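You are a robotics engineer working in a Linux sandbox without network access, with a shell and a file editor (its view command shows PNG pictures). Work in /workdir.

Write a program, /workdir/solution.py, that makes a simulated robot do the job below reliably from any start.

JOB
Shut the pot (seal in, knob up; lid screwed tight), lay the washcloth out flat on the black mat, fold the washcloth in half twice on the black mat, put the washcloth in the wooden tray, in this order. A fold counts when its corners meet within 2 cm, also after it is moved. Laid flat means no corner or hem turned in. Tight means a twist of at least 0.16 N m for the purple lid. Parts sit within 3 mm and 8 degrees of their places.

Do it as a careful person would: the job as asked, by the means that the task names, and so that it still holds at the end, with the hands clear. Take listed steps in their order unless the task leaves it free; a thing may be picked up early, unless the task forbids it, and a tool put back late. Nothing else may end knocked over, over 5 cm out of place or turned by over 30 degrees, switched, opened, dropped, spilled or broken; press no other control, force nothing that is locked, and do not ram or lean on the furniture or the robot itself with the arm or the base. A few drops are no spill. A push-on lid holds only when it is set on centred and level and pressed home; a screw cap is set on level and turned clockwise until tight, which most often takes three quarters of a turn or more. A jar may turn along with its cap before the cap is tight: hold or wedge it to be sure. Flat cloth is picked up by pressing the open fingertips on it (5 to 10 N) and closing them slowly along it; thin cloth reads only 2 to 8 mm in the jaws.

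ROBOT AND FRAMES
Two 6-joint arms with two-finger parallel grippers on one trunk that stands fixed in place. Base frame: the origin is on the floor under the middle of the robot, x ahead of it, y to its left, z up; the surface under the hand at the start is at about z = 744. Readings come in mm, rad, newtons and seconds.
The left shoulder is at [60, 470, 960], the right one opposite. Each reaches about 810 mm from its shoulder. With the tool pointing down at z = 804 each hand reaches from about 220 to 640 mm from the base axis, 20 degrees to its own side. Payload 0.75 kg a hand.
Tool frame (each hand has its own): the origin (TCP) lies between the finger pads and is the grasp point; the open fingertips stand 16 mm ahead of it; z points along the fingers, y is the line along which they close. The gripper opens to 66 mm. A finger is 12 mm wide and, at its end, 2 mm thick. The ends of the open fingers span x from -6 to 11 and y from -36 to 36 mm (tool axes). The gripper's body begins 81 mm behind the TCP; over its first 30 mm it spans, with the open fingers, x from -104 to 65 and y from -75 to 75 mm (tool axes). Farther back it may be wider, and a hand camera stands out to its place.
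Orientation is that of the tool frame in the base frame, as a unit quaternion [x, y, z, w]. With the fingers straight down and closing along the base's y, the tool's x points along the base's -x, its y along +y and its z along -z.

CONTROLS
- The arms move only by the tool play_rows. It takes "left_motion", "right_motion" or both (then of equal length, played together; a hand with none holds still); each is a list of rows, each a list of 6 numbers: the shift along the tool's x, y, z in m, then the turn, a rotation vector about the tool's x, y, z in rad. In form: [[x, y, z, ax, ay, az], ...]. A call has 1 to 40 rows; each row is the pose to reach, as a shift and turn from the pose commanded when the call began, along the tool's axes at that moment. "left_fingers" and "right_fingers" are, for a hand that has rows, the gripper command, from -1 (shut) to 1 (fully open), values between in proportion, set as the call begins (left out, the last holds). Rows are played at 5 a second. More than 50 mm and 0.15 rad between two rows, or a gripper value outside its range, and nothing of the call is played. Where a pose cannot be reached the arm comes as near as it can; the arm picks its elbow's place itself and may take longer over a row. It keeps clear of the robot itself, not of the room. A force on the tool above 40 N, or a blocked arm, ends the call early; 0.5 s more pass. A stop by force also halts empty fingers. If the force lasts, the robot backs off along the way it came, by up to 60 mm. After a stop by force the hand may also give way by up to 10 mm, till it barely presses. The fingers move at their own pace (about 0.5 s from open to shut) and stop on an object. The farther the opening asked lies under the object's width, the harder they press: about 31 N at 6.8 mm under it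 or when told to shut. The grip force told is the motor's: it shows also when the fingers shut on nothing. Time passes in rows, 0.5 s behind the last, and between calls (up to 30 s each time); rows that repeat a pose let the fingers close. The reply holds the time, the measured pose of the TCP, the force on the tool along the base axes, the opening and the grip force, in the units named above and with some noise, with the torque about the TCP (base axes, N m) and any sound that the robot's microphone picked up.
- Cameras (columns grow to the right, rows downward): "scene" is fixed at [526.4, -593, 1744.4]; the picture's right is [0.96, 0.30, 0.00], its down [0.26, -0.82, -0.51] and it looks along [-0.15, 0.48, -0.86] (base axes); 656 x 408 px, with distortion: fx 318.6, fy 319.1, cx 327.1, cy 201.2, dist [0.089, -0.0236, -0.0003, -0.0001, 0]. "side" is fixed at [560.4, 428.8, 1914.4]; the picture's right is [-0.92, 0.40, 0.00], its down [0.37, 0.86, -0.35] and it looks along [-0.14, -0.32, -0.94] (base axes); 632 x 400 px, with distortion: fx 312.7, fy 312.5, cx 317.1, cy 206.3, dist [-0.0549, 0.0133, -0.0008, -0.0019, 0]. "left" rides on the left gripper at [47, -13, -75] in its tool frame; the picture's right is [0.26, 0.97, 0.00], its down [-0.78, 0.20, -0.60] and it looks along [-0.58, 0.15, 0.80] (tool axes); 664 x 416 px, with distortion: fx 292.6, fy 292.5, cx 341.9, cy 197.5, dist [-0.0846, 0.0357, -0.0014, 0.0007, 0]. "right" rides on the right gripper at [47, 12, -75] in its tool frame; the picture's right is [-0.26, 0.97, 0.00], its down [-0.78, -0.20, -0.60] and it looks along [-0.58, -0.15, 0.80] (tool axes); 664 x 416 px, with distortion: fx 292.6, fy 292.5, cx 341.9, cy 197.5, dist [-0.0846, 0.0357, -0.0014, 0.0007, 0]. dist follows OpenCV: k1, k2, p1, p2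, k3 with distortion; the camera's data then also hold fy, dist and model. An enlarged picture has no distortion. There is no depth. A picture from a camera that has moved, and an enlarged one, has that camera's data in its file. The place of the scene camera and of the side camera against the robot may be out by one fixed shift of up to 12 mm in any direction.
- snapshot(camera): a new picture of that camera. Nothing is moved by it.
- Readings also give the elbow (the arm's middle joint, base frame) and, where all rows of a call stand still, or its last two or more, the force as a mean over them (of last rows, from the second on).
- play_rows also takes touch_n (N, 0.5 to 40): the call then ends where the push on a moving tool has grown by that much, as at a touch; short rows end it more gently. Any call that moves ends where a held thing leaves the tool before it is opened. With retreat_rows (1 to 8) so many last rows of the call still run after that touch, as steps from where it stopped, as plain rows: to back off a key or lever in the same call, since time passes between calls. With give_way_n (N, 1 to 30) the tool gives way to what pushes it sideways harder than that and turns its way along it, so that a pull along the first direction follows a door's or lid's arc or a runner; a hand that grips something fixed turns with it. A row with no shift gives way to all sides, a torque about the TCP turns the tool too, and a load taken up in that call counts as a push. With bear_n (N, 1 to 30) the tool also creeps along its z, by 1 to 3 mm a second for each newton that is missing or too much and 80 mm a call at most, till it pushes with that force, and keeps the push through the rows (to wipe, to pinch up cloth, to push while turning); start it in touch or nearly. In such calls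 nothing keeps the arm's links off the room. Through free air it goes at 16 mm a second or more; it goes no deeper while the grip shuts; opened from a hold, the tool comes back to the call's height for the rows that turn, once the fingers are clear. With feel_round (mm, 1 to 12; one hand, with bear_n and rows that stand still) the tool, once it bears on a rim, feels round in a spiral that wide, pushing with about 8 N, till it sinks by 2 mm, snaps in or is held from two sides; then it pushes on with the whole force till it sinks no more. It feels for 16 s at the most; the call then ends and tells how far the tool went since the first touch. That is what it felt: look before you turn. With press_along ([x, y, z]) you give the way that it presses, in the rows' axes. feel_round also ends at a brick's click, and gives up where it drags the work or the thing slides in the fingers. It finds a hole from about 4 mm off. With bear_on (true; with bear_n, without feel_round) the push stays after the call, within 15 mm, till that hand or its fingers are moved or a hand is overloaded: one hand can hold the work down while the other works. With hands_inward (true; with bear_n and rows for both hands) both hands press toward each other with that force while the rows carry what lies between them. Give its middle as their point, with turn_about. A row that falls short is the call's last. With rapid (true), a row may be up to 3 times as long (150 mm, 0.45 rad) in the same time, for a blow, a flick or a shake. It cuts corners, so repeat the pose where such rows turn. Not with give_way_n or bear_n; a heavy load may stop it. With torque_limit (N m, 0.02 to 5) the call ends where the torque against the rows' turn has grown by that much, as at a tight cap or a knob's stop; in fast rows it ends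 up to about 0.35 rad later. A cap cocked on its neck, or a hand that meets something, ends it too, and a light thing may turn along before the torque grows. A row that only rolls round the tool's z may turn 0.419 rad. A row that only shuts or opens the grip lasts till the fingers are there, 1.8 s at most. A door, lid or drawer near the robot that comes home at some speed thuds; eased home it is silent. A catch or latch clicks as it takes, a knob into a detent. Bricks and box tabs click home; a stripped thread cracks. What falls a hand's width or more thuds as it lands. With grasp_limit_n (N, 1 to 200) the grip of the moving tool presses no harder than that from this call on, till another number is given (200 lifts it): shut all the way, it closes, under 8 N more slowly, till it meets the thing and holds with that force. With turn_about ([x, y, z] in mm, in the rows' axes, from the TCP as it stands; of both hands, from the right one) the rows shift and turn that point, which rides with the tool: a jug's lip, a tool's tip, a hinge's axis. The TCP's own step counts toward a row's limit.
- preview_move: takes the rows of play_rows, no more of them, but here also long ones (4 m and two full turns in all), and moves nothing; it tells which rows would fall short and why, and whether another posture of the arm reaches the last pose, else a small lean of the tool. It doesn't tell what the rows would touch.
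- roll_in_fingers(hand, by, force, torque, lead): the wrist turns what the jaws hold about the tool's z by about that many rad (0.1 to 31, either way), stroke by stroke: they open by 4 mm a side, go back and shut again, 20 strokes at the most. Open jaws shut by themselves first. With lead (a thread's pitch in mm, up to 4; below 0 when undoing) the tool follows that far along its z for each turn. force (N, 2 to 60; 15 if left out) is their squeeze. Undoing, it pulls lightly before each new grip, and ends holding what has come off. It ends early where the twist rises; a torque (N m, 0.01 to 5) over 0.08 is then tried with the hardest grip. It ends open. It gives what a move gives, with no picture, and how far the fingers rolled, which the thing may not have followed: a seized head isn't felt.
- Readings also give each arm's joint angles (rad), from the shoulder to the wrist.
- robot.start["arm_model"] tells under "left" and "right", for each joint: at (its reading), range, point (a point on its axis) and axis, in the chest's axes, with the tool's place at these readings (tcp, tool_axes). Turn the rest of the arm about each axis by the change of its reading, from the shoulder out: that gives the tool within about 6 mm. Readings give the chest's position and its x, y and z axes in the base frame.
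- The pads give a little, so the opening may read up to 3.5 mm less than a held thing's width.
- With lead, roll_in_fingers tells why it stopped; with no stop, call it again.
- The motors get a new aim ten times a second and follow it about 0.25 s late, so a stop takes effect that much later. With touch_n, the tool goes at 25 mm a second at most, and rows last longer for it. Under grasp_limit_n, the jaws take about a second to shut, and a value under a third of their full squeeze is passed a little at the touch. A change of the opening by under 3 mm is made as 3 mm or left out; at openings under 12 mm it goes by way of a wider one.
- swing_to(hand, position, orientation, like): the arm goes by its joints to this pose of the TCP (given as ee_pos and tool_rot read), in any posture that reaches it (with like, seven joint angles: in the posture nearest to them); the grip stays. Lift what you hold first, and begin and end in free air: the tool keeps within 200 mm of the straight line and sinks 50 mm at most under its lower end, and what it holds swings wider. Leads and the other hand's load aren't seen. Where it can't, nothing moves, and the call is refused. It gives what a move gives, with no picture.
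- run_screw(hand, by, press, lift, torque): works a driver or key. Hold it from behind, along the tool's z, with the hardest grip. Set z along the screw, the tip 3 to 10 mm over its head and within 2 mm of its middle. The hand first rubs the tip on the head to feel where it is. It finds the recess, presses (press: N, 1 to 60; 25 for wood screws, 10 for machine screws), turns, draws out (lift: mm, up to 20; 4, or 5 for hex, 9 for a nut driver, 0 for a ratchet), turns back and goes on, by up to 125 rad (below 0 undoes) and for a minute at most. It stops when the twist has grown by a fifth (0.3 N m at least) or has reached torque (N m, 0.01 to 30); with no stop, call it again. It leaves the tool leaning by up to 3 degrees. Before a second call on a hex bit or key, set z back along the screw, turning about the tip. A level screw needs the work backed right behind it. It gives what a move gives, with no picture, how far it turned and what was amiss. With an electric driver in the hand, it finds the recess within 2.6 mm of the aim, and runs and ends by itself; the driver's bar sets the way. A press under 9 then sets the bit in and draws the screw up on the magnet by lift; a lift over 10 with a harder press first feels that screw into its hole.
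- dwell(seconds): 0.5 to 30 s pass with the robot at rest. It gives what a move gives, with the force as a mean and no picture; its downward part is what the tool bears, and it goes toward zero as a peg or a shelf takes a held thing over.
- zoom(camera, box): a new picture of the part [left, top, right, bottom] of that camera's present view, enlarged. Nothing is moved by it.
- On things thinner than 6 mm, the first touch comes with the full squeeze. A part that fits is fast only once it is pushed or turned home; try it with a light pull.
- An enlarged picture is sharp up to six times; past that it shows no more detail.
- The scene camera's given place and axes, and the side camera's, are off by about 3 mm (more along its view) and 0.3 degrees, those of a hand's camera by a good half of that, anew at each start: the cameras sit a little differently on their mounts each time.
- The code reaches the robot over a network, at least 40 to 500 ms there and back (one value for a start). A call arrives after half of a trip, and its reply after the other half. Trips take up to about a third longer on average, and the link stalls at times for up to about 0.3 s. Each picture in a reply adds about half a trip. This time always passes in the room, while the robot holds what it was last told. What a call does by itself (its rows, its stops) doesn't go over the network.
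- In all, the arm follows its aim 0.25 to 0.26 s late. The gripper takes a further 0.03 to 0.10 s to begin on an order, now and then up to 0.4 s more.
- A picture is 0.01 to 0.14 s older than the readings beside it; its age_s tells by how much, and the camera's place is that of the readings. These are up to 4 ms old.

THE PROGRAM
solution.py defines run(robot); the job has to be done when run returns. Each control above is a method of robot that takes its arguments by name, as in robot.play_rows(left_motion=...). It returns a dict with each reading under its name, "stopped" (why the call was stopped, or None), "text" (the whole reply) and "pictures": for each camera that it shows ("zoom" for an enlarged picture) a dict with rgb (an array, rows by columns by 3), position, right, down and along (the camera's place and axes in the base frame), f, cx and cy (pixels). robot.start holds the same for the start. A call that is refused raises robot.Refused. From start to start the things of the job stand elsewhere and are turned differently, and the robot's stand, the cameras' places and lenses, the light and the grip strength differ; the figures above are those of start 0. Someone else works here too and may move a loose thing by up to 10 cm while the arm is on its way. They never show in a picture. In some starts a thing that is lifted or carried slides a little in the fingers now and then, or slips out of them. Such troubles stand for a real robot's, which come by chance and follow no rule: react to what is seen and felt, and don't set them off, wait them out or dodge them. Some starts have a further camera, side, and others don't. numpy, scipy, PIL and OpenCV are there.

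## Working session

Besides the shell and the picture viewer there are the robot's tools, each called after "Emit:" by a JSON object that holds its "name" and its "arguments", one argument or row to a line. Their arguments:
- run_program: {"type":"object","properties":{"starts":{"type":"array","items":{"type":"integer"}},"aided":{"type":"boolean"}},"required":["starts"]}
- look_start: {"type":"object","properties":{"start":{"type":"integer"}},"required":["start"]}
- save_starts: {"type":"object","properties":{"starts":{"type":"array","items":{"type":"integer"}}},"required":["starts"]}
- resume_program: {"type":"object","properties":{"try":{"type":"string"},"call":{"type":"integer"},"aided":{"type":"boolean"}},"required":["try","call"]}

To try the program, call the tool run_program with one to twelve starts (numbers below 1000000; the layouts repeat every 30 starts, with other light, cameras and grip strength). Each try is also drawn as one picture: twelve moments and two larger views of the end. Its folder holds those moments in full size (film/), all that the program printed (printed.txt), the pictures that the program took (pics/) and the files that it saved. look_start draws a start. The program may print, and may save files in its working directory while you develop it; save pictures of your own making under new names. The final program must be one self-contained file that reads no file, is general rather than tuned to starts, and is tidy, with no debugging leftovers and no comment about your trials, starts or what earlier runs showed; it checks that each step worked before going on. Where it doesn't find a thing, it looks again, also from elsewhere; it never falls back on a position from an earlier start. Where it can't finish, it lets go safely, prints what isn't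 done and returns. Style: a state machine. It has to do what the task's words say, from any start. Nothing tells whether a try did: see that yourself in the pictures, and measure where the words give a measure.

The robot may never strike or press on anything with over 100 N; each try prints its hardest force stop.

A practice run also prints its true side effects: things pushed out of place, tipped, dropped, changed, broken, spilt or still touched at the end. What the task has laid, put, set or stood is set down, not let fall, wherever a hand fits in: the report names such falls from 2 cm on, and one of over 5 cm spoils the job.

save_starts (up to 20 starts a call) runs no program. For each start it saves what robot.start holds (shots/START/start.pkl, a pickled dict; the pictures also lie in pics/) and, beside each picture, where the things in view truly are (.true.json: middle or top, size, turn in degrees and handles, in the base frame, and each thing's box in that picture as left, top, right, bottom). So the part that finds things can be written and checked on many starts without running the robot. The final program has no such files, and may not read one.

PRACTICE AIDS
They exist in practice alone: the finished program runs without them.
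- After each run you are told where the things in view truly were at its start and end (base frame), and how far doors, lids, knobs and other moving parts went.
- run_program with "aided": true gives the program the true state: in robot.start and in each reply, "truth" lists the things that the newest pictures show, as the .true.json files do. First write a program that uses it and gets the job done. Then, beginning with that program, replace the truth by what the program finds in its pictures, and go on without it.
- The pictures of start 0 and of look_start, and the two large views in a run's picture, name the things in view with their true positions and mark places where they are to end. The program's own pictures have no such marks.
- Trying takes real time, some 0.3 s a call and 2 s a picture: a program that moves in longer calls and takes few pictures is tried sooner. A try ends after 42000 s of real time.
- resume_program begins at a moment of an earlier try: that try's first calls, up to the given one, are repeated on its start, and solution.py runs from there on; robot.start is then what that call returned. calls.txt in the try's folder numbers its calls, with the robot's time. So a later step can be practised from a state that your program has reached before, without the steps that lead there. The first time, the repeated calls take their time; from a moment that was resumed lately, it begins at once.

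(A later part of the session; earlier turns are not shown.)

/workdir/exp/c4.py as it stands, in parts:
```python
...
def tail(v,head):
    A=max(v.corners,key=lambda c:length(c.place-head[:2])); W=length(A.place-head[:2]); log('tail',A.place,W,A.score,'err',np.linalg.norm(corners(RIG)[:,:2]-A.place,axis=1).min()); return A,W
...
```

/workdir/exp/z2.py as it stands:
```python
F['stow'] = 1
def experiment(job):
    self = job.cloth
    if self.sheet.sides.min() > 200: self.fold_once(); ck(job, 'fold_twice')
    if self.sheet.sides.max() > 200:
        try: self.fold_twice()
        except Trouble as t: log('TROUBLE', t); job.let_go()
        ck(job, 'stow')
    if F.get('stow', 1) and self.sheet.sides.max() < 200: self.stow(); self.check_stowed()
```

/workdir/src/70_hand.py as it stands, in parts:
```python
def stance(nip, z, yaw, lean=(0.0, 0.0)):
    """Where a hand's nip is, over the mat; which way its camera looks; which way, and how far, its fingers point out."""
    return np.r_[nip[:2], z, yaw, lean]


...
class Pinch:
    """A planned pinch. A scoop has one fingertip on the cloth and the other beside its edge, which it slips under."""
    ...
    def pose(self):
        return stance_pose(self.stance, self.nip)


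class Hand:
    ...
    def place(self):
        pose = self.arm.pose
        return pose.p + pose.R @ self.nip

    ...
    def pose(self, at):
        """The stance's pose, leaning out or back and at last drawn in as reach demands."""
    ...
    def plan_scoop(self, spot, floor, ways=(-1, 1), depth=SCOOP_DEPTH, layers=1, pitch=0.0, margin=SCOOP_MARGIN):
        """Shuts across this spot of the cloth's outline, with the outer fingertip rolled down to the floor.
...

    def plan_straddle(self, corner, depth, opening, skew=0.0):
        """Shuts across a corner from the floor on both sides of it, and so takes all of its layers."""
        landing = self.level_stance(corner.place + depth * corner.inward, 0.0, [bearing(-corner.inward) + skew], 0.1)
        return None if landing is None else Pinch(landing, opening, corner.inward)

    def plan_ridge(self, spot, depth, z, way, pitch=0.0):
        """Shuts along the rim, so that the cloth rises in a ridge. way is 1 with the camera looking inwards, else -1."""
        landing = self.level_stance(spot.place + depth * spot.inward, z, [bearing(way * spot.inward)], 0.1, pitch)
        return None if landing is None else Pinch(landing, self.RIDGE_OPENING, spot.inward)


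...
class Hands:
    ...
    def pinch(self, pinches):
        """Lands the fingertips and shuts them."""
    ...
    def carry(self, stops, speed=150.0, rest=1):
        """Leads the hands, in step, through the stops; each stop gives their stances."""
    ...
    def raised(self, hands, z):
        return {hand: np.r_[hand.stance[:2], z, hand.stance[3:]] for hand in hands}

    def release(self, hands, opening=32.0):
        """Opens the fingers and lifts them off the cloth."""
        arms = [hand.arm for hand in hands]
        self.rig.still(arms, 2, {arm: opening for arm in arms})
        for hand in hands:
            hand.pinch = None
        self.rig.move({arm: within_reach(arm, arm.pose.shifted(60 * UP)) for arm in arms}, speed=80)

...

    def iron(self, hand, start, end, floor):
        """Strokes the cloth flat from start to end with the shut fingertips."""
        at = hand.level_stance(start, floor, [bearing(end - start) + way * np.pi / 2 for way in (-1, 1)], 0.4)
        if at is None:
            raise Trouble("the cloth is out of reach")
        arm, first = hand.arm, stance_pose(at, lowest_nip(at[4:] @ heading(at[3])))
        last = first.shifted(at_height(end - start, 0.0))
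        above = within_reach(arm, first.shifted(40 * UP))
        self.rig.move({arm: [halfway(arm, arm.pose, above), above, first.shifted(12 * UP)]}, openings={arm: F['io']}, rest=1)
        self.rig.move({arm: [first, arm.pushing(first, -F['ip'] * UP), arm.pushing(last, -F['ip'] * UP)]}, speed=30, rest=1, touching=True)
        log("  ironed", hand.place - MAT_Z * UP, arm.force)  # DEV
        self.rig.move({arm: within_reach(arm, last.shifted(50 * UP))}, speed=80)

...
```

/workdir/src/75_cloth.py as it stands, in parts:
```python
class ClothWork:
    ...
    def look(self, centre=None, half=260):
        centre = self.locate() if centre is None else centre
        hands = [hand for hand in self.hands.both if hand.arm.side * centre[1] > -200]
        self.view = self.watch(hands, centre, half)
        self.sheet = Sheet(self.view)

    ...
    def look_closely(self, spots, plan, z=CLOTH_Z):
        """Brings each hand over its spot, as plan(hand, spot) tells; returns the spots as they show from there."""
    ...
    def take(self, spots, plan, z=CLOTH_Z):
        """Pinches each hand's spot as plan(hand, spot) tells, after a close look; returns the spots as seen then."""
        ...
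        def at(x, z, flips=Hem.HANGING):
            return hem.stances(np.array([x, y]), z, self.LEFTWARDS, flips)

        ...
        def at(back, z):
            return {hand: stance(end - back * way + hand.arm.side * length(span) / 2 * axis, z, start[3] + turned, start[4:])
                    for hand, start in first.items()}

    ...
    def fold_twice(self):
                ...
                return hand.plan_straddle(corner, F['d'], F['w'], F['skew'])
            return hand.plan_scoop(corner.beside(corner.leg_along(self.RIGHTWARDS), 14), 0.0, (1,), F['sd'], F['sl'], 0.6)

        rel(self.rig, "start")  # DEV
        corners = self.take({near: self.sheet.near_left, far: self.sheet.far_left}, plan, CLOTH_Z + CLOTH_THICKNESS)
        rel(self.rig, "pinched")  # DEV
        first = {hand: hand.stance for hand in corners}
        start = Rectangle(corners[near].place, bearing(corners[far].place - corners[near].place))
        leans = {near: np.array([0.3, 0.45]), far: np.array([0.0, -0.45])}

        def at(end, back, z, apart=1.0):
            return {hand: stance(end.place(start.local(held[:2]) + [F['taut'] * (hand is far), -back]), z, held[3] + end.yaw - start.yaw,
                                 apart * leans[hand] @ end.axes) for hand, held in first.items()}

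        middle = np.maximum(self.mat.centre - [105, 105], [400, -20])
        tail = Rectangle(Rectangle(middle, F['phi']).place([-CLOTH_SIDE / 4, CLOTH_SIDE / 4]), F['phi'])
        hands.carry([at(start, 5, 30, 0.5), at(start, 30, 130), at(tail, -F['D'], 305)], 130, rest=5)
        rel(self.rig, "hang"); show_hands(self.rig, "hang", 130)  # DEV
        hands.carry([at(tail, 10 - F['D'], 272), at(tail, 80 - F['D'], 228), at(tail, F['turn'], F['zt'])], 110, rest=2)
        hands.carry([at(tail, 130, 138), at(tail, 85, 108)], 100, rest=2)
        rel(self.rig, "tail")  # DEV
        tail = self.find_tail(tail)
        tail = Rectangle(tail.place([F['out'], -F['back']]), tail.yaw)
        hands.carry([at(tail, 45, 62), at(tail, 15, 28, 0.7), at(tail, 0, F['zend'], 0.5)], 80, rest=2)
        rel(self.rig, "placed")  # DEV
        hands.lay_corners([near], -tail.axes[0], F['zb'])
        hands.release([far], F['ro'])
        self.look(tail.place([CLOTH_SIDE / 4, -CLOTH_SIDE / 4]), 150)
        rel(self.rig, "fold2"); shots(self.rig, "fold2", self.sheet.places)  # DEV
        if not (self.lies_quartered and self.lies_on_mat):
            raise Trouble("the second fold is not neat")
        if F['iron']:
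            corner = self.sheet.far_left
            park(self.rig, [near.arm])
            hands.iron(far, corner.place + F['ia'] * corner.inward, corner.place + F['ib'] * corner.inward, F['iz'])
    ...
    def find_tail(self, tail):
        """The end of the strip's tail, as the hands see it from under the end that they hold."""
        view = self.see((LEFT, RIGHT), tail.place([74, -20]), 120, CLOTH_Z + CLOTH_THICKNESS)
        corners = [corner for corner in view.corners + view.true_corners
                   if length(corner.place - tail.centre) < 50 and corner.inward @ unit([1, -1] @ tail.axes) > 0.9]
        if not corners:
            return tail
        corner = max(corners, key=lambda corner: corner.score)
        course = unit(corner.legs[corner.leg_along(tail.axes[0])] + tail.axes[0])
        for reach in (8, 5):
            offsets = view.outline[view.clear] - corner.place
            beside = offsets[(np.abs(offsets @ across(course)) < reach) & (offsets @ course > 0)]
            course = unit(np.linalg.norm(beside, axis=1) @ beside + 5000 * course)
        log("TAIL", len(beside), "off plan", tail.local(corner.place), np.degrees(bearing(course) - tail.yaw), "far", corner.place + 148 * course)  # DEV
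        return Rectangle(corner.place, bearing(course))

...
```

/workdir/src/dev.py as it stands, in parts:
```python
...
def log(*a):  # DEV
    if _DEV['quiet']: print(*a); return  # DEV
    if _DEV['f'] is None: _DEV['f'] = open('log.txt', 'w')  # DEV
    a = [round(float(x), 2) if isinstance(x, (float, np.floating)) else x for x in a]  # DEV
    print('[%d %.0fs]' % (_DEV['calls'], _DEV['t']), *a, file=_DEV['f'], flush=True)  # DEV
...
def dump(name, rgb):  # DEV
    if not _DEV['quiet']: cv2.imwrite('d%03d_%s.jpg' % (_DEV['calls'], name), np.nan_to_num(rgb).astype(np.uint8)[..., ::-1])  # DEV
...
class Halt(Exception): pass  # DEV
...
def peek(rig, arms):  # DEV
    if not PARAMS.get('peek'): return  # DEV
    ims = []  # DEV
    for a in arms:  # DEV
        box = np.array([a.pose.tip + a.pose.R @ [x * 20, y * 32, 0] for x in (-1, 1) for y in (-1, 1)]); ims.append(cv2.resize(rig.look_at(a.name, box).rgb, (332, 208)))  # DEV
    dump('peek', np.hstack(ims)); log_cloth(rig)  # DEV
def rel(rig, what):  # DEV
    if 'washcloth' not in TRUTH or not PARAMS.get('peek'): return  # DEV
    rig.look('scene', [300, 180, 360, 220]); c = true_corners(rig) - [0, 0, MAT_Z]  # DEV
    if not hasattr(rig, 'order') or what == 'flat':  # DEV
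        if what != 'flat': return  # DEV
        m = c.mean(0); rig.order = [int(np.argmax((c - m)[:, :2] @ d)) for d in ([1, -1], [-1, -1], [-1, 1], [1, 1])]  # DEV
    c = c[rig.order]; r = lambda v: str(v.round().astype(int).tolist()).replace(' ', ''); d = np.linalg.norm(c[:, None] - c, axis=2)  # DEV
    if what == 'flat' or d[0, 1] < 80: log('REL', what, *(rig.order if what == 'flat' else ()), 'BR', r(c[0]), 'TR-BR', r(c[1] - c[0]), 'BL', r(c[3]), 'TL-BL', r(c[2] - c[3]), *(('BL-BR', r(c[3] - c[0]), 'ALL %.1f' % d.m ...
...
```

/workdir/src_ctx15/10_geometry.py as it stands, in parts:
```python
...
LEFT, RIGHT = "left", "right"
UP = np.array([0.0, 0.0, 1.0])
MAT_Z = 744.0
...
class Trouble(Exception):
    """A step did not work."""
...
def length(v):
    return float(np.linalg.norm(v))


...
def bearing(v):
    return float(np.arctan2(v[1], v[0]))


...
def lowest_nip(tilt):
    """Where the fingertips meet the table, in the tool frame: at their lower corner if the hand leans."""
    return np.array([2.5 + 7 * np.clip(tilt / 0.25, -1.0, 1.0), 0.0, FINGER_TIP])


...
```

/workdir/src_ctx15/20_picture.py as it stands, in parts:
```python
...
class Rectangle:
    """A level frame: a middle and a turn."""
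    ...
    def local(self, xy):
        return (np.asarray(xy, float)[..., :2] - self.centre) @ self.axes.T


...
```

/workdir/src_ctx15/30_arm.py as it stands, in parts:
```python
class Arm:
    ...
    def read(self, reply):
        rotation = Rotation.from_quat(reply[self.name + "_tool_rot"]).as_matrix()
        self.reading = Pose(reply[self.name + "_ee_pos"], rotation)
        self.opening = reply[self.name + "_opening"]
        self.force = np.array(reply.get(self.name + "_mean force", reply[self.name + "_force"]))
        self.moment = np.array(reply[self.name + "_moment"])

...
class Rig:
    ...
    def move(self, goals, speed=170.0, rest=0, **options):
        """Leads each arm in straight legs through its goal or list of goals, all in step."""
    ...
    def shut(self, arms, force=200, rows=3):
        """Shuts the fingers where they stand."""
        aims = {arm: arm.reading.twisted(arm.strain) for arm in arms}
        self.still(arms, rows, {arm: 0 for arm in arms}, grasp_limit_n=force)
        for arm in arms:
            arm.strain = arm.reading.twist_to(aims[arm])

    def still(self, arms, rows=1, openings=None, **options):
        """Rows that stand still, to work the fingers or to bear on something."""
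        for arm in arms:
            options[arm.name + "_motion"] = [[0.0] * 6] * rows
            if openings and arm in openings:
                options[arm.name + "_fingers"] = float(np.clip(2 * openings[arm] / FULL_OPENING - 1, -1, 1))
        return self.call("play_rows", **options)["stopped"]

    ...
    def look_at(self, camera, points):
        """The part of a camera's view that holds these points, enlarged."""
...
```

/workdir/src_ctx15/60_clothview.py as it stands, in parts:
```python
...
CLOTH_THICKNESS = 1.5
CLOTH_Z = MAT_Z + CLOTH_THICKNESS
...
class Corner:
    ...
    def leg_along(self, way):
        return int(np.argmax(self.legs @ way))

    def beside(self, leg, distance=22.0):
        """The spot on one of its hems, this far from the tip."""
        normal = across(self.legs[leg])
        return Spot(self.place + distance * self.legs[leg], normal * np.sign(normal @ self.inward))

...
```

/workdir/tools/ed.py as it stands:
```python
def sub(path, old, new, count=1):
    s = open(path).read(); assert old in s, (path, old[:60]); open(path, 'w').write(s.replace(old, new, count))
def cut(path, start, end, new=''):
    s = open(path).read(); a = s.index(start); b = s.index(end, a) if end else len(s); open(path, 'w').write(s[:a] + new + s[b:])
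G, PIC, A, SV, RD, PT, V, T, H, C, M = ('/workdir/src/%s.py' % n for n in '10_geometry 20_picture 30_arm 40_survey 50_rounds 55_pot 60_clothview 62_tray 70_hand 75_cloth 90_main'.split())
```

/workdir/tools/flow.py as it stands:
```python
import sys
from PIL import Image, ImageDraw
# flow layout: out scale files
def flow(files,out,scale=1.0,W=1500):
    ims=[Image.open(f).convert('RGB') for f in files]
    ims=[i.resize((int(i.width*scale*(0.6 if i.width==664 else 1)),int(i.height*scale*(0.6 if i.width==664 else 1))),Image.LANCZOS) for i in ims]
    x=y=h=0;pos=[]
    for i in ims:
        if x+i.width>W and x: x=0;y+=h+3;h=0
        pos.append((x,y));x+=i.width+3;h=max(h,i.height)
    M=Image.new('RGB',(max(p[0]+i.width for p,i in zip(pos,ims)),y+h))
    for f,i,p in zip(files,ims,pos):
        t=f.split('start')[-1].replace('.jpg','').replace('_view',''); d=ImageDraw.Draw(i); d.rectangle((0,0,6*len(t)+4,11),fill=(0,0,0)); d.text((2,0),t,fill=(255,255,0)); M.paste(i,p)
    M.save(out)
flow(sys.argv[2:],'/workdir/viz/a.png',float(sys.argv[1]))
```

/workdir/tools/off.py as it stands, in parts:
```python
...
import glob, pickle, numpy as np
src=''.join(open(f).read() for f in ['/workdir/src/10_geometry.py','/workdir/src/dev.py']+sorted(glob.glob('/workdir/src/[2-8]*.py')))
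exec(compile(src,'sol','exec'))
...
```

Emit:
{"name": "resume_program", "arguments": {
  "try": "121_start24",
  "call": 110,
  "aided": true
}}

```text
start 24: the program ran to its end; ended at 181 s after 11 calls; force stops 0; side effects: washcloth is still touched; picture: runs/145_start24/film.png
truly, at the start (base frame, mm): body butter pot middle [332.0, 393.0, 766.0], turned -32.0 degrees; white seal middle [302.0, 480.0, 746.0], turned 97.0 degrees; purple lid middle [416.0, 602.0, 750.0], turned 58.0 degrees; washcloth middle [567.0, 470.0, 764.0], its own corners [[575.0, 477.0, 741.0], [606.0, 374.0, 748.0], [503.0, 510.0, 741.0], [573.0, 600.0, 745.0]], 23% lying open; black mat top [490.0, 100.0, 744.0], turned -90.0 degrees; cloth tray top [522.0, -302.0, 746.0], turned -96.0 degrees
truly, at the end (base frame, mm): body butter pot middle [332.0, 393.0, 766.0], turned -32.0 degrees; white seal middle [302.0, 480.0, 746.0], turned 97.0 degrees; purple lid middle [416.0, 602.0, 750.0], turned 58.0 degrees; washcloth middle [403.0, 45.0, 752.0], its own corners [[465.0, -102.0, 745.0], [474.0, -93.0, 752.0], [467.0, 169.0, 808.0], [472.0, 193.0, 745.0]], 51% lying open; black mat top [490.0, 100.0, 744.0], turned -90.0 degrees; cloth tray top [522.0, -302.0, 746.0], turned -96.0 degrees
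```

Emit:
{"name": "resume_program", "arguments": {
  "try": "121_start24",
  "call": 110,
  "aided": true
}}

```text
start 24: the program ran to its end; ended at 181 s after 11 calls; force stops 0; side effects: washcloth is still touched; picture: runs/146_start24/film.png
truly, at the start (base frame, mm): body butter pot middle [332.0, 393.0, 766.0], turned -32.0 degrees; white seal middle [302.0, 480.0, 746.0], turned 97.0 degrees; purple lid middle [416.0, 602.0, 750.0], turned 58.0 degrees; washcloth middle [567.0, 470.0, 764.0], its own corners [[575.0, 477.0, 741.0], [606.0, 374.0, 748.0], [503.0, 510.0, 741.0], [573.0, 600.0, 745.0]], 23% lying open; black mat top [490.0, 100.0, 744.0], turned -90.0 degrees; cloth tray top [522.0, -302.0, 746.0], turned -96.0 degrees
truly, at the end (base frame, mm): body butter pot middle [332.0, 393.0, 766.0], turned -32.0 degrees; white seal middle [302.0, 480.0, 746.0], turned 97.0 degrees; purple lid middle [416.0, 602.0, 750.0], turned 58.0 degrees; washcloth middle [402.0, 44.0, 753.0], its own corners [[465.0, -102.0, 745.0], [470.0, -98.0, 753.0], [468.0, 167.0, 814.0], [472.0, 192.0, 745.0]], 51% lying open; black mat top [490.0, 100.0, 744.0], turned -90.0 degrees; cloth tray top [522.0, -302.0, 746.0], turned -96.0 degrees
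```

Emit:
{"name": "resume_program", "arguments": {
  "try": "121_start24",
  "call": 110,
  "aided": true
}}

```text
start 24: the program ran to its end; ended at 182 s after 11 calls; force stops 0; side effects: washcloth is still touched; picture: runs/147_start24/film.png
truly, at the start (base frame, mm): body butter pot middle [332.0, 393.0, 766.0], turned -32.0 degrees; white seal middle [302.0, 480.0, 746.0], turned 97.0 degrees; purple lid middle [416.0, 602.0, 750.0], turned 58.0 degrees; washcloth middle [567.0, 470.0, 764.0], its own corners [[575.0, 477.0, 741.0], [606.0, 374.0, 748.0], [503.0, 510.0, 741.0], [573.0, 600.0, 745.0]], 23% lying open; black mat top [490.0, 100.0, 744.0], turned -90.0 degrees; cloth tray top [522.0, -302.0, 746.0], turned -96.0 degrees
truly, at the end (base frame, mm): body butter pot middle [332.0, 393.0, 766.0], turned -32.0 degrees; white seal middle [302.0, 480.0, 746.0], turned 97.0 degrees; purple lid middle [416.0, 602.0, 750.0], turned 58.0 degrees; washcloth middle [403.0, 45.0, 752.0], its own corners [[465.0, -102.0, 745.0], [472.0, -95.0, 753.0], [469.0, 161.0, 813.0], [473.0, 193.0, 745.0]], 52% lying open; black mat top [490.0, 100.0, 744.0], turned -90.0 degrees; cloth tray top [522.0, -302.0, 746.0], turned -96.0 degrees
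```

```bash
cd /workdir && G='REL\|VAR\|landed\|shut\|TAIL\|TROU\|stopped\|Error\|real' W=200 ./lg 145 146 147;  rm -f viz/a.png; python3 tools/flow.py 0.7 $(ls runs/14[567]*/d*_{lift,peek}.jpg 2>/dev/null)
```

```text
== runs/145_start24/
[110 170s] VAR 0 {'fl': 3.5, 'fz': 0}
[111 170s] REL start BR [458,-103,9] TR-BR [-3,1,-8] BL [464,191,10] TL-BL [-1,2,-9]
[115 177s]   landed left [451.2 188.4   3.1] off [ 2.  -0.4  1.2] yaw 1.71 lean [  0.4 -12. ] roll 11.97 [-5.9  6.1 10. ]
[116 179s]   shut left 1.1 moved [ 5.3 -3.4  0.1] roll 11.76 [-5.1  6.4  8.8]
[118 179s] REL pinched BR [464,-93,8] TR-BR [-9,-9,-7] BL [468,185,1] TL-BL [-5,6,-1]
[120 181s] REL lifted BR [464,-93,8] TR-BR [-9,-9,-7] BL [457,169,64] TL-BL [5,24,-63]
[121 181s] real seconds 22.81
== runs/146_start24/
[110 170s] VAR 1 {'fl': 5, 'fz': 0}
[111 170s] REL start BR [458,-103,9] TR-BR [-3,1,-8] BL [464,191,10] TL-BL [-1,2,-9]
[115 177s]   landed left [451.4 188.2   4.2] off [ 1.7 -0.2  1.3] yaw 1.71 lean [  0.5 -17.2] roll 16.72 [-2.6  3.9 10.9]
[116 179s]   shut left 2.2 moved [ 5.8 -2.8  0.7] roll 16.62 [-4.   6.2  9.8]
[118 179s] REL pinched BR [460,-98,9] TR-BR [-5,-4,-8] BL [470,187,4] TL-BL [-7,3,-3]
[120 181s] REL lifted BR [460,-98,9] TR-BR [-5,-4,-8] BL [458,167,70] TL-BL [4,25,-69]
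[121 181s] real seconds 17.1
== runs/147_start24/
[110 170s] VAR 2 {'fl': 4, 'fd': 22, 'fm': 6, 'fpre': 8, 'ff': 18, 'fz': 0, 'press': 10}
[111 170s] REL start BR [458,-103,9] TR-BR [-3,1,-8] BL [464,191,10] TL-BL [-1,2,-9]
[115 177s]   landed left [451.4 184.9   3.5] off [ 1.6 -0.3  1. ] yaw 1.71 lean [  0.4 -12.3] roll 11.98 [-6.   6.6 14.8]
[116 179s]   shut left 1.8 moved [ 7.4 -5.5  0.4] roll 11.89 [-2.8  6.  13.3]
[118 179s] REL pinched BR [462,-95,9] TR-BR [-7,-7,-8] BL [471,180,2] TL-BL [-8,11,-1]
[120 182s] REL lifted BR [462,-95,9] TR-BR [-7,-7,-8] BL [459,161,69] TL-BL [4,32,-68]
[121 182s] real seconds 20.58
```

View /workdir/viz/a.png

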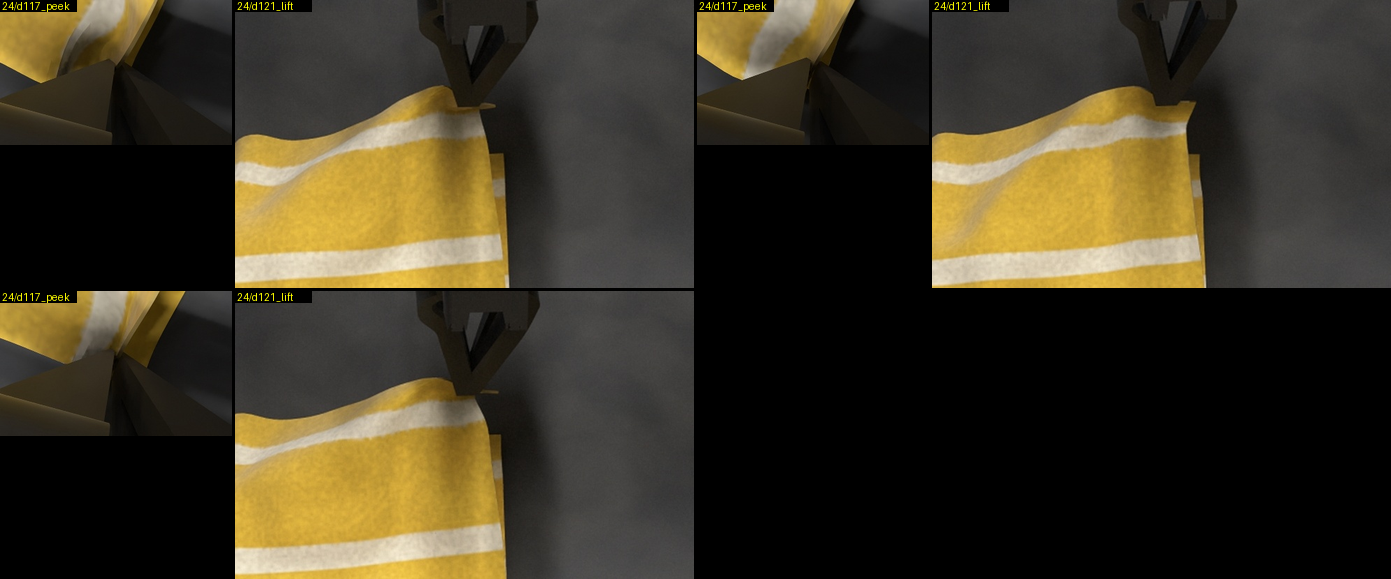

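```bash
cd /workdir && cat > exp/u1.py <<'EOF'
F.update(rz=45, rb=0, rz2=20, ex=40, roll=0.7, w=44, dep=12, al=20, z0=2.0, full=0)
def snap(rig, name, centre, half=90, top=60):
    box = np.array([[centre[0] + a * half, centre[1] + b * half * .6, z] for a in (-1, 1) for b in (-1, 1) for z in (744, 744 + top)])
    dump(name, rig.look_at('scene', box).rgb); rel(rig, name)
def experiment(job):
    self = job.cloth; rig = job.rig; far, near = self.left, self.right; hands = self.hands
    rel(rig, 'start')
    def plan(hand, corner):
        if hand is far:
            return hand.plan_scoop(corner.beside(corner.leg_along(self.NEARER), 20), 0.0, (1,))
        return hand.plan_scoop(corner.beside(corner.leg_along(self.RIGHTWARDS), 14), 0.0, (1,), F['sd'], F['sl'], 0.6)
    corners = self.look_closely({near: self.sheet.near_left, far: self.sheet.far_left}, plan, CLOTH_Z + 1.5)
    end = Rectangle(corners[near].place, bearing(corners[far].place - corners[near].place))
    width = length(corners[far].place - corners[near].place); inward = -end.axes[1]; roll = F['roll']
    def under(along, depth, opening, z=F['z0']):
        return stance(end.place([along, -depth - opening / 2 * np.cos(roll)]), z + (opening / 2 + 2) * np.sin(roll), end.yaw, roll * inward)
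    far.nip = lowest_nip(0.0)
    rig.move({far.arm: [far.pose(under(F['ex'] + 40, -40, F['w'], 50))]}, openings={far.arm: F['w']})
    hands.pinch({near: plan(near, corners[near])}); first = near.stance
    hands.carry([{near: np.r_[first[:2] - F['rb'] * end.axes[0], F['rz'], first[3:]]}], 80, rest=2)
    snap(rig, 'raised', end.place([74, -10]))
    rig.move({far.arm: [far.pose(under(F['ex'], -15, F['w'], 8)), far.pose(under(F['ex'], -8, F['w']))]}, speed=80, rest=2)
    dump('own', rig.look(LEFT).rgb)
    rig.move({far.arm: [far.pose(under(F['ex'], F['dep'], F['w']))]}, speed=40, rest=2)
    dump('own', rig.look(LEFT).rgb); log('entered off', far.place - MAT_Z * UP - under(F['ex'], F['dep'], F['w'])[:3], far.arm.force)
    rig.move({far.arm: [far.pose(under(width - F['al'], F['dep'], F['w']))], near.arm: near.pose(np.r_[first[:2], F['rz2'], first[3:]])}, speed=50, rest=2)
    near.stance = np.r_[first[:2], F['rz2'], first[3:]]
    dump('own', rig.look(LEFT).rgb); snap(rig, 'slid', end.place([74, -10]))
    for opening in (F['w'] * 2 / 3, F['w'] / 3):
        rig.move({far.arm: far.pose(under(width - F['al'], F['dep'], opening))}, openings={far.arm: opening}, rest=1)
    rig.shut([far.arm], 30); far.pinch = near.pinch; far.stance = under(width - F['al'], F['dep'], F['w'] / 3); log('shut', far.arm.opening)
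    dump('own', rig.look(LEFT).rgb); rel(rig, 'pinched')
    hands.carry([{h: h.stance + [0, -20, 80, 0, 0, 0] for h in hands.both}], 100, rest=2)
    snap(rig, 'lifted', end.place([74, -10]), top=110)
EOF
echo "['148', dict()]" > queue.txt && ./mk 'peek=1,queue=1' exp/u1.py
cat > sh <<'EOF'
#!/bin/bash
# sh SCALE 'names regex' RUN... : short log + montage
cd /workdir; S=$1; N=$2; shift; shift
G="${G:-REL\|VAR\|entered\|shut\|TAIL\|TROU\|stopped\|Error\|Trouble\|told}" W=${W:-200} ./lg "$@"; rm -f viz/a.png
python3 tools/flow.py $S $(for r in "$@"; do ls runs/$r*/d*.jpg | grep -E "_($N).jpg"; done)
EOF
chmod +x sh
```

```text
(no output)
```

Emit:
{"name": "resume_program", "arguments": {
  "try": "121_start24",
  "call": 110,
  "aided": true
}}

```text
start 24: the program ran to its end; ended at 197 s after 28 calls; force stops 0; side effects: washcloth is still touched; picture: runs/148_start24/film.png
truly, at the start (base frame, mm): body butter pot middle [332.0, 393.0, 766.0], turned -32.0 degrees; white seal middle [302.0, 480.0, 746.0], turned 97.0 degrees; purple lid middle [416.0, 602.0, 750.0], turned 58.0 degrees; washcloth middle [567.0, 470.0, 764.0], its own corners [[575.0, 477.0, 741.0], [606.0, 374.0, 748.0], [503.0, 510.0, 741.0], [573.0, 600.0, 745.0]], 23% lying open; black mat top [490.0, 100.0, 744.0], turned -90.0 degrees; cloth tray top [522.0, -302.0, 746.0], turned -96.0 degrees
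truly, at the end (base frame, mm): body butter pot middle [332.0, 393.0, 766.0], turned -32.0 degrees; white seal middle [302.0, 480.0, 746.0], turned 97.0 degrees; purple lid middle [416.0, 602.0, 750.0], turned 58.0 degrees; washcloth middle [400.0, 46.0, 772.0], its own corners [[463.0, -94.0, 745.0], [466.0, -94.0, 753.0], [467.0, 172.0, 845.0], [468.0, 172.0, 839.0]], 45% lying open; black mat top [490.0, 100.0, 744.0], turned -90.0 degrees; cloth tray top [522.0, -302.0, 746.0], turned -96.0 degrees
```

```bash
cd /workdir && ./sh 0.7 'own|raised|slid|lifted' 148
```

```text
== runs/148_start24/
[110 170s] VAR 0 {}
[111 170s] REL start BR [458,-103,9] TR-BR [-3,1,-8] BL [464,191,10] TL-BL [-1,2,-9]
[118 182s]   shut right 1.8 moved [6.4 1.9 1.6] roll 3.88 [ -5.4 -10.    9.4]
[122 184s] REL raised BR [457,-101,9] TR-BR [-3,0,-8] BL [457,195,9] TL-BL [1,0,-8]
[126 188s] entered off [3.2 3.6 0.2] [-2.6  4.4  2.9]
[130 191s] REL slid BR [456,-98,9] TR-BR [-3,0,-8] BL [459,188,25] TL-BL [2,1,-8]
[133 194s] shut 2.5
[135 194s] REL pinched BR [456,-97,9] TR-BR [-3,-1,-8] BL [456,187,27] TL-BL [1,0,-6]
[138 197s] REL lifted BR [456,-94,9] TR-BR [-3,0,-8] BL [457,172,101] TL-BL [1,0,-6]
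```

View /workdir/viz/a.png

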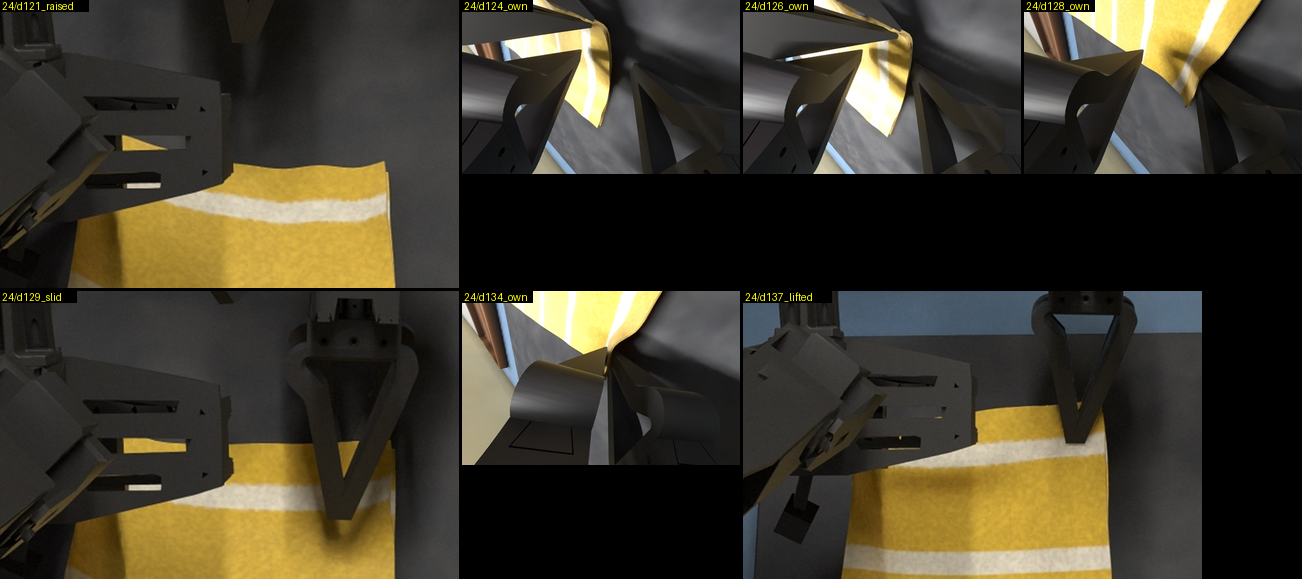

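```bash
cd /workdir && cat > /tmp/e.py <<'EOF'
from ed import *
cut(H, "    def plan_straddle(", "    def plan_ridge(")
sub(H, '''    def iron(self''', '''    def slip_under(self, hand, holder, end, width):
        """Takes both layers at the open corner of a folded end, whose other corner the holder has scooped.

        A fingertip only rides over a lower layer that lies flat. So the holder raises the hem, and the leaning hand
        puts one finger under it and follows it to the corner. end has its origin at the holder's corner."""
        def under(along, depth, opening, z=2.0):
            return stance(end.place([along, -depth - opening / 2 * np.cos(F['roll'])]),
                          z + (opening / 2 + 2) * np.sin(F['roll']), end.yaw, -F['roll'] * end.axes[1])

        arm, opening, last = hand.arm, F['w'], width - F['al']
        hand.nip = lowest_nip(0.0)
        self.carry([self.raised([holder], F['rz'])], 80)
        entry = [hand.pose(under(along, depth, opening, z)) for along, depth, z in ((80, -40, 50), (F['ex'], -15, 8), (F['ex'], -8, 2))]
        holder.stance = self.raised([holder], 20)[holder]
        if (self.rig.move({arm: entry}, speed=120, rest=1, openings={arm: opening})
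                or self.rig.move({arm: hand.pose(under(F['ex'], F['dep'], opening))}, speed=40, rest=1)
                or self.rig.move({arm: hand.pose(under(last, F['dep'], opening)), holder.arm: holder.pose(holder.stance)}, speed=50, rest=1)):
            raise Trouble("the finger did not get under the cloth")
        for share in (2 / 3, 1 / 3):
            hand.stance = under(last, F['dep'], share * opening)
            self.rig.move({arm: hand.pose(hand.stance)}, openings={arm: share * opening}, rest=1)
        self.rig.shut([arm], self.GRIP)
        hand.pinch = Pinch(hand.stance, opening, -end.axes[1])
        log("  shut", arm.name, arm.opening, "off", hand.place - MAT_Z * UP - hand.stance[:3])  # DEV
        peek(self.rig, [arm])  # DEV

    def slip_out(self, hand, outward):
        """Opens the leaning hand a little and draws its lower finger out from under the hem."""
        self.rig.still([hand.arm], 2, {hand.arm: F['ro']})
        hand.pinch = None
        self.rig.move({hand.arm: [hand.pose(hand.stance + np.r_[distance * outward, rise, 0, 0, 0])
                                  for distance, rise in ((F['od'], F['oz']), (F['od'] + 10, 60))]}, speed=70)

    def iron(self''')
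cut(C, "        def plan(hand, corner):\n            if hand is far and", "        leans = {near:", '''        def plan(hand, corner):
            if hand is far:
                return hand.plan_scoop(corner.beside(corner.leg_along(self.NEARER)), 0.0, (1,))
            return hand.plan_scoop(corner.beside(corner.leg_along(self.RIGHTWARDS), 14), 0.0, (1,), F['sd'], F['sl'], 0.6)

        rel(self.rig, "start")  # DEV
        corners = self.look_closely({far: self.sheet.far_left}, plan, CLOTH_Z + CLOTH_THICKNESS)
        corners.update(self.take({near: self.sheet.near_left}, plan, CLOTH_Z + CLOTH_THICKNESS))
        span = corners[far].place - corners[near].place
        start = Rectangle(corners[near].place, bearing(span))
        hands.slip_under(far, near, start, length(span))
        rel(self.rig, "pinched")  # DEV
        first = {hand: hand.stance for hand in corners}
''')
sub(C, "hands.carry([at(start, 5, 30, 0.5), at(start, 30, 130),", "hands.carry([at(start, 30, 130),")
sub(C, "at(tail, 15, 28, 0.7), at(tail, 0, F['zend'], 0.5)]", "at(tail, 15, 28, F['l1']), at(tail, 0, F['zend'], F['l2'])]")
sub(C, "hands.release([far], F['ro'])", "hands.slip_out(far, tail.axes[1])")
import re
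s=open('/workdir/src/dev.py').read()
s=re.sub(r"PARAMS = \{\}; F = dict\(.*\)  # DEV", "PARAMS = {}; F = dict(rz=45, ex=40, roll=0.7, w=48, dep=12, al=20, l1=1.0, l2=1.0, od=25, oz=4, cd=17, cm=8, pre=5, bias=2.5, sd=16, sl=1.3, phi=0.25, D=105, turn=150, zt=160, back=0, out=2, zend=13, zb=8, ro=14, sz=12, so=24, taut=0, iron=0, io=0, ip=4, ia=30, ib=-3, iz=5)  # DEV", s)
open('/workdir/src/dev.py','w').write(s)
EOF
PYTHONPATH=tools python3 /tmp/e.py && ./mk 'peek=1' exp/z2.py
```

```text
(no output)
```

Emit:
{"name": "resume_program", "arguments": {
  "try": "121_start24",
  "call": 110,
  "aided": true
}}

```text
start 24: the program ran to its end; ended at 254 s after 70 calls; force stops 0; side effects: none; picture: runs/149_start24/film.png
truly, at the start (base frame, mm): body butter pot middle [332.0, 393.0, 766.0], turned -32.0 degrees; white seal middle [302.0, 480.0, 746.0], turned 97.0 degrees; purple lid middle [416.0, 602.0, 750.0], turned 58.0 degrees; washcloth middle [567.0, 470.0, 764.0], its own corners [[575.0, 477.0, 741.0], [606.0, 374.0, 748.0], [503.0, 510.0, 741.0], [573.0, 600.0, 745.0]], 23% lying open; black mat top [490.0, 100.0, 744.0], turned -90.0 degrees; cloth tray top [522.0, -302.0, 746.0], turned -96.0 degrees
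truly, at the end (base frame, mm): body butter pot middle [332.0, 393.0, 766.0], turned -32.0 degrees; white seal middle [302.0, 480.0, 746.0], turned 97.0 degrees; purple lid middle [416.0, 602.0, 750.0], turned 58.0 degrees; washcloth middle [461.0, -292.0, 750.0], its own corners [[535.0, -230.0, 751.0], [535.0, -232.0, 747.0], [530.0, -221.0, 759.0], [532.0, -220.0, 750.0]], 27% lying open; black mat top [490.0, 100.0, 744.0], turned -90.0 degrees; cloth tray top [522.0, -302.0, 746.0], turned -96.0 degrees; wooden tray middle [522.0, -302.0, 754.0], turned -96.0 degrees
```

Emit:
{"name": "resume_program", "arguments": {
  "try": "099_start6",
  "call": 103,
  "aided": true
}}

```text
start 6: the program ran to its end; ended at 259 s after 70 calls; force stops 0; side effects: none; picture: runs/150_start6/film.png
truly, at the start (base frame, mm): body butter pot middle [339.0, 287.0, 766.0], turned 37.0 degrees; white seal middle [325.0, 370.0, 746.0], turned 32.0 degrees; purple lid middle [331.0, 462.0, 750.0], turned 60.0 degrees; washcloth middle [572.0, 396.0, 761.0], its own corners [[605.0, 395.0, 743.0], [622.0, 312.0, 747.0], [533.0, 378.0, 741.0], [511.0, 536.0, 752.0]], 26% lying open; black mat top [490.0, 0.0, 744.0], turned -90.0 degrees; cloth tray top [465.0, -400.0, 746.0], turned -85.0 degrees
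truly, at the end (base frame, mm): body butter pot middle [328.0, 286.0, 766.0], turned 31.0 degrees; white seal middle [325.0, 370.0, 746.0], turned 32.0 degrees; purple lid middle [331.0, 462.0, 750.0], turned 60.0 degrees; washcloth middle [435.0, -400.0, 750.0], its own corners [[495.0, -328.0, 748.0], [465.0, -315.0, 749.0], [510.0, -328.0, 747.0], [508.0, -330.0, 758.0]], 27% lying open; black mat top [490.0, 0.0, 744.0], turned -90.0 degrees; cloth tray top [465.0, -400.0, 746.0], turned -85.0 degrees; wooden tray middle [465.0, -400.0, 754.0], turned -85.0 degrees
EXC
```

```bash
cd /workdir && ./sh 0.7 'hang|fold2|stowed' 149 150
```

```text
== runs/149_start24/
[111 170s] REL start BR [458,-103,9] TR-BR [-3,1,-8] BL [464,191,10] TL-BL [-1,2,-9]
[118 184s]   shut right 2.2 moved [7.2 0.9 1.6] roll 4.18 [-4.9 -8.6  9.6]
[126 196s]   shut left 2.5 off [-1.  -2.3  0.8]
[128 196s] REL pinched BR [456,-98,9] TR-BR [-3,0,-8] BL [455,187,26] TL-BL [2,-1,-5]
[130 201s] REL hang BR [429,143,27] TR-BR [-7,13,-4] BL [421,176,319] TL-BL [1,1,-5]
[134 207s] REL tail BR [427,67,1] TR-BR [-1,4,4] BL [466,-9,125] TL-BL [1,1,-5]
[136 207s] TAIL 88 off plan [-29.6 -17.5] 3.86 far [426.2  70.7]
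[138 210s] REL placed BR [427,67,1] TR-BR [-2,4,6] BL [420,62,33] TL-BL [0,1,-5] BL-BR [-7,-5,32] ALL 33.1 xy 10.3
[147 221s] REL fold2 BR [427,67,1] TR-BR [-2,5,4] BL [415,77,18] TL-BL [2,2,-15] BL-BR [-12,10,17] ALL 23.1 xy 15.6
[161 238s]   shut right 4.3 moved [1.4 4.6 0.5] roll 9.91 [-5.5 -8.5 10.8]
[163 238s] REL clamped BR [427,67,1] TR-BR [0,3,4] BL [421,70,15] TL-BL [-1,5,-10] BL-BR [-6,3,14] ALL 15.5 xy 10.6
[167 246s] REL in tray BR [525,-232,3] TR-BR [0,2,4] BL [520,-220,15] TL-BL [2,-1,-9] BL-BR [-5,12,12] ALL 17.7 xy 13.0
[176 253s] REL stowed BR [525,-232,3] TR-BR [0,2,4] BL [520,-221,15] TL-BL [2,1,-9] BL-BR [-5,11,12] ALL 17.0 xy 12.4
== runs/150_start6/
[104 166s] REL start BR [480,-105,2] TR-BR [-3,3,-1] BL [472,187,15] TL-BL [-1,5,-14]
[111 180s]   shut right 2.6 moved [5.  3.  2.3] roll 7.7 [ -5.8 -10.1  11.3]
[119 193s]   shut left 2.6 off [-2.2 -2.5  0.5]
[121 193s] REL pinched BR [481,-99,2] TR-BR [-4,-1,-1] BL [459,186,24] TL-BL [4,-2,-5]
[123 198s] REL hang BR [398,144,28] TR-BR [-8,-2,-7] BL [413,158,318] TL-BL [3,1,-5]
[127 205s] REL tail BR [429,70,4] TR-BR [-17,7,0] BL [461,-26,119] TL-BL [2,1,-4]
[131 209s] REL placed BR [429,70,4] TR-BR [-18,8,1] BL [442,57,33] TL-BL [3,0,-5] BL-BR [13,-13,29] ALL 46.8 xy 40.0
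[140 220s] REL fold2 BR [429,70,3] TR-BR [-34,7,1] BL [444,70,13] TL-BL [-1,4,-12] BL-BR [15,0,10] ALL 50.3 xy 49.5
[144 220s] TROUBLE the second fold is not neat
[154 239s]   shut right 3.1 moved [ 4.2 12.5  5.6] roll 10.74 [ 0.9 -0.8 10.1]
[156 239s] REL clamped BR [429,70,3] TR-BR [-34,7,1] BL [446,67,13] TL-BL [-1,5,-12] BL-BR [17,-3,10] ALL 52.7 xy 52.0
[160 248s] REL in tray BR [499,-338,4] TR-BR [-30,13,1] BL [512,-341,14] TL-BL [2,3,-11] BL-BR [13,-3,10] ALL 46.9 xy 46.8
[169 256s] REL stowed BR [499,-337,4] TR-BR [-30,13,1] BL [512,-339,14] TL-BL [2,2,-11] BL-BR [13,-2,10] ALL 46.9 xy 46.8
    raise Trouble("the folds have come apart")
<run_path>.Trouble: the folds have come apart
```

View /workdir/viz/a.png

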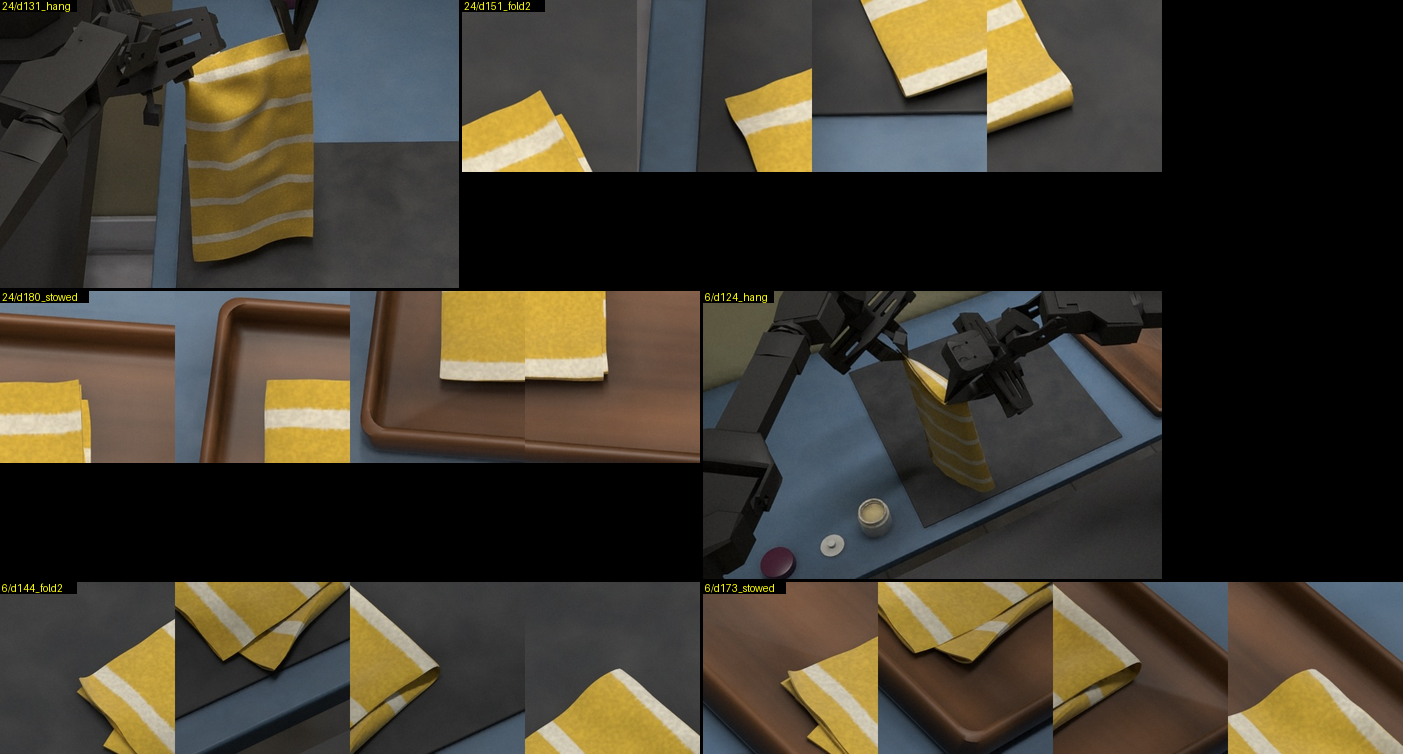

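```bash
cd /workdir && cat > /tmp/e.py <<'EOF'
from ed import *
sub(C, '''            return {hand: stance(end.place(start.local(held[:2]) + [F['taut'] * (hand is far), -back]), z, held[3] + end.yaw - start.yaw,
                                 apart * leans[hand] @ end.axes) for hand, held in first.items()}
''', '''            up = np.clip((z - 60) / 100, 0, 1)
            return {hand: stance(end.place(start.local(held[:2]) + [F['taut'] * up * (hand is far), -back]), z + up * F['dz'] * (hand is near),
                                 held[3] + end.yaw - start.yaw + up * F['ny'] * (hand is near),
                                 (apart * leans[hand] + up * np.array([F['nx'], F['nl']]) * (hand is near)) @ end.axes) for hand, held in first.items()}
''')
sub(C, '''        rel(self.rig, "tail")  # DEV
''', '''        rel(self.rig, "tail")  # DEV
        if F['stop']: dump('own', np.hstack([self.rig.look(n).rgb for n in (LEFT, RIGHT)])); self.find_tail(tail); raise Halt()  # DEV
''')
sub(C, '''        rel(self.rig, "start")  # DEV
''', '''        rel(self.rig, "start")  # DEV
        if F['crease']:  # DEV
            a, b = self.sheet.near_left.place, self.sheet.near_right.place  # DEV
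            hands.iron(near, a + 0.35 * (b - a) + [6, 0], b + [6, 4], 3); rel(self.rig, "creased")  # DEV
''')
sub(C, "length(corner.place - tail.centre) < 50", "length(corner.place - tail.centre) < 70")
sub('/workdir/src/dev.py', "F = dict(", "F = dict(dz=0, ny=0, nx=0, nl=0, stop=0, crease=0, ")
EOF
PYTHONPATH=tools python3 /tmp/e.py && echo "['151', dict(dz=-14), dict(dz=-8, ny=-1.3, nx=0.4), dict(dz=-14, crease=1, ip=8), dict(dz=-14, taut=8)]" > queue.txt && ./mk 'peek=1,queue=1,stop=1' exp/z2.py
```

```text
(no output)
```

Emit:
{"name": "resume_program", "arguments": {
  "try": "099_start6",
  "call": 103,
  "aided": true
}}

```text
start 6: the program ran to its end; ended at 208 s after 24 calls; force stops 1, the hardest at 54 N; side effects: washcloth is still touched; picture: runs/151_start6/film.png
truly, at the start (base frame, mm): body butter pot middle [339.0, 287.0, 766.0], turned 37.0 degrees; white seal middle [325.0, 370.0, 746.0], turned 32.0 degrees; purple lid middle [331.0, 462.0, 750.0], turned 60.0 degrees; washcloth middle [572.0, 396.0, 761.0], its own corners [[605.0, 395.0, 743.0], [622.0, 312.0, 747.0], [533.0, 378.0, 741.0], [511.0, 536.0, 752.0]], 26% lying open; black mat top [490.0, 0.0, 744.0], turned -90.0 degrees; cloth tray top [465.0, -400.0, 746.0], turned -85.0 degrees
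truly, at the end (base frame, mm): body butter pot middle [323.0, 289.0, 766.0], turned 26.0 degrees; white seal middle [325.0, 370.0, 746.0], turned 32.0 degrees; purple lid middle [331.0, 462.0, 750.0], turned 60.0 degrees; washcloth middle [394.0, 61.0, 746.0], its own corners [[475.0, -78.0, 746.0], [473.0, -86.0, 745.0], [456.0, 208.0, 745.0], [431.0, 209.0, 758.0]], 52% lying open; black mat top [490.0, 0.0, 744.0], turned -90.0 degrees; cloth tray top [465.0, -400.0, 746.0], turned -85.0 degrees
```

Emit:
{"name": "resume_program", "arguments": {
  "try": "099_start6",
  "call": 103,
  "aided": true
}}

```text
start 6: the program ran to its end; ended at 193 s after 16 calls; force stops 1, the hardest at 52 N; side effects: none; picture: runs/152_start6/film.png
truly, at the start (base frame, mm): body butter pot middle [339.0, 287.0, 766.0], turned 37.0 degrees; white seal middle [325.0, 370.0, 746.0], turned 32.0 degrees; purple lid middle [331.0, 462.0, 750.0], turned 60.0 degrees; washcloth middle [572.0, 396.0, 761.0], its own corners [[605.0, 395.0, 743.0], [622.0, 312.0, 747.0], [533.0, 378.0, 741.0], [511.0, 536.0, 752.0]], 26% lying open; black mat top [490.0, 0.0, 744.0], turned -90.0 degrees; cloth tray top [465.0, -400.0, 746.0], turned -85.0 degrees
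truly, at the end (base frame, mm): body butter pot middle [326.0, 287.0, 766.0], turned 31.0 degrees; white seal middle [325.0, 370.0, 746.0], turned 32.0 degrees; purple lid middle [331.0, 462.0, 750.0], turned 60.0 degrees; washcloth middle [399.0, 59.0, 746.0], its own corners [[475.0, -86.0, 746.0], [472.0, -90.0, 745.0], [463.0, 205.0, 745.0], [449.0, 205.0, 758.0]], 51% lying open; black mat top [490.0, 0.0, 744.0], turned -90.0 degrees; cloth tray top [465.0, -400.0, 746.0], turned -85.0 degrees
```

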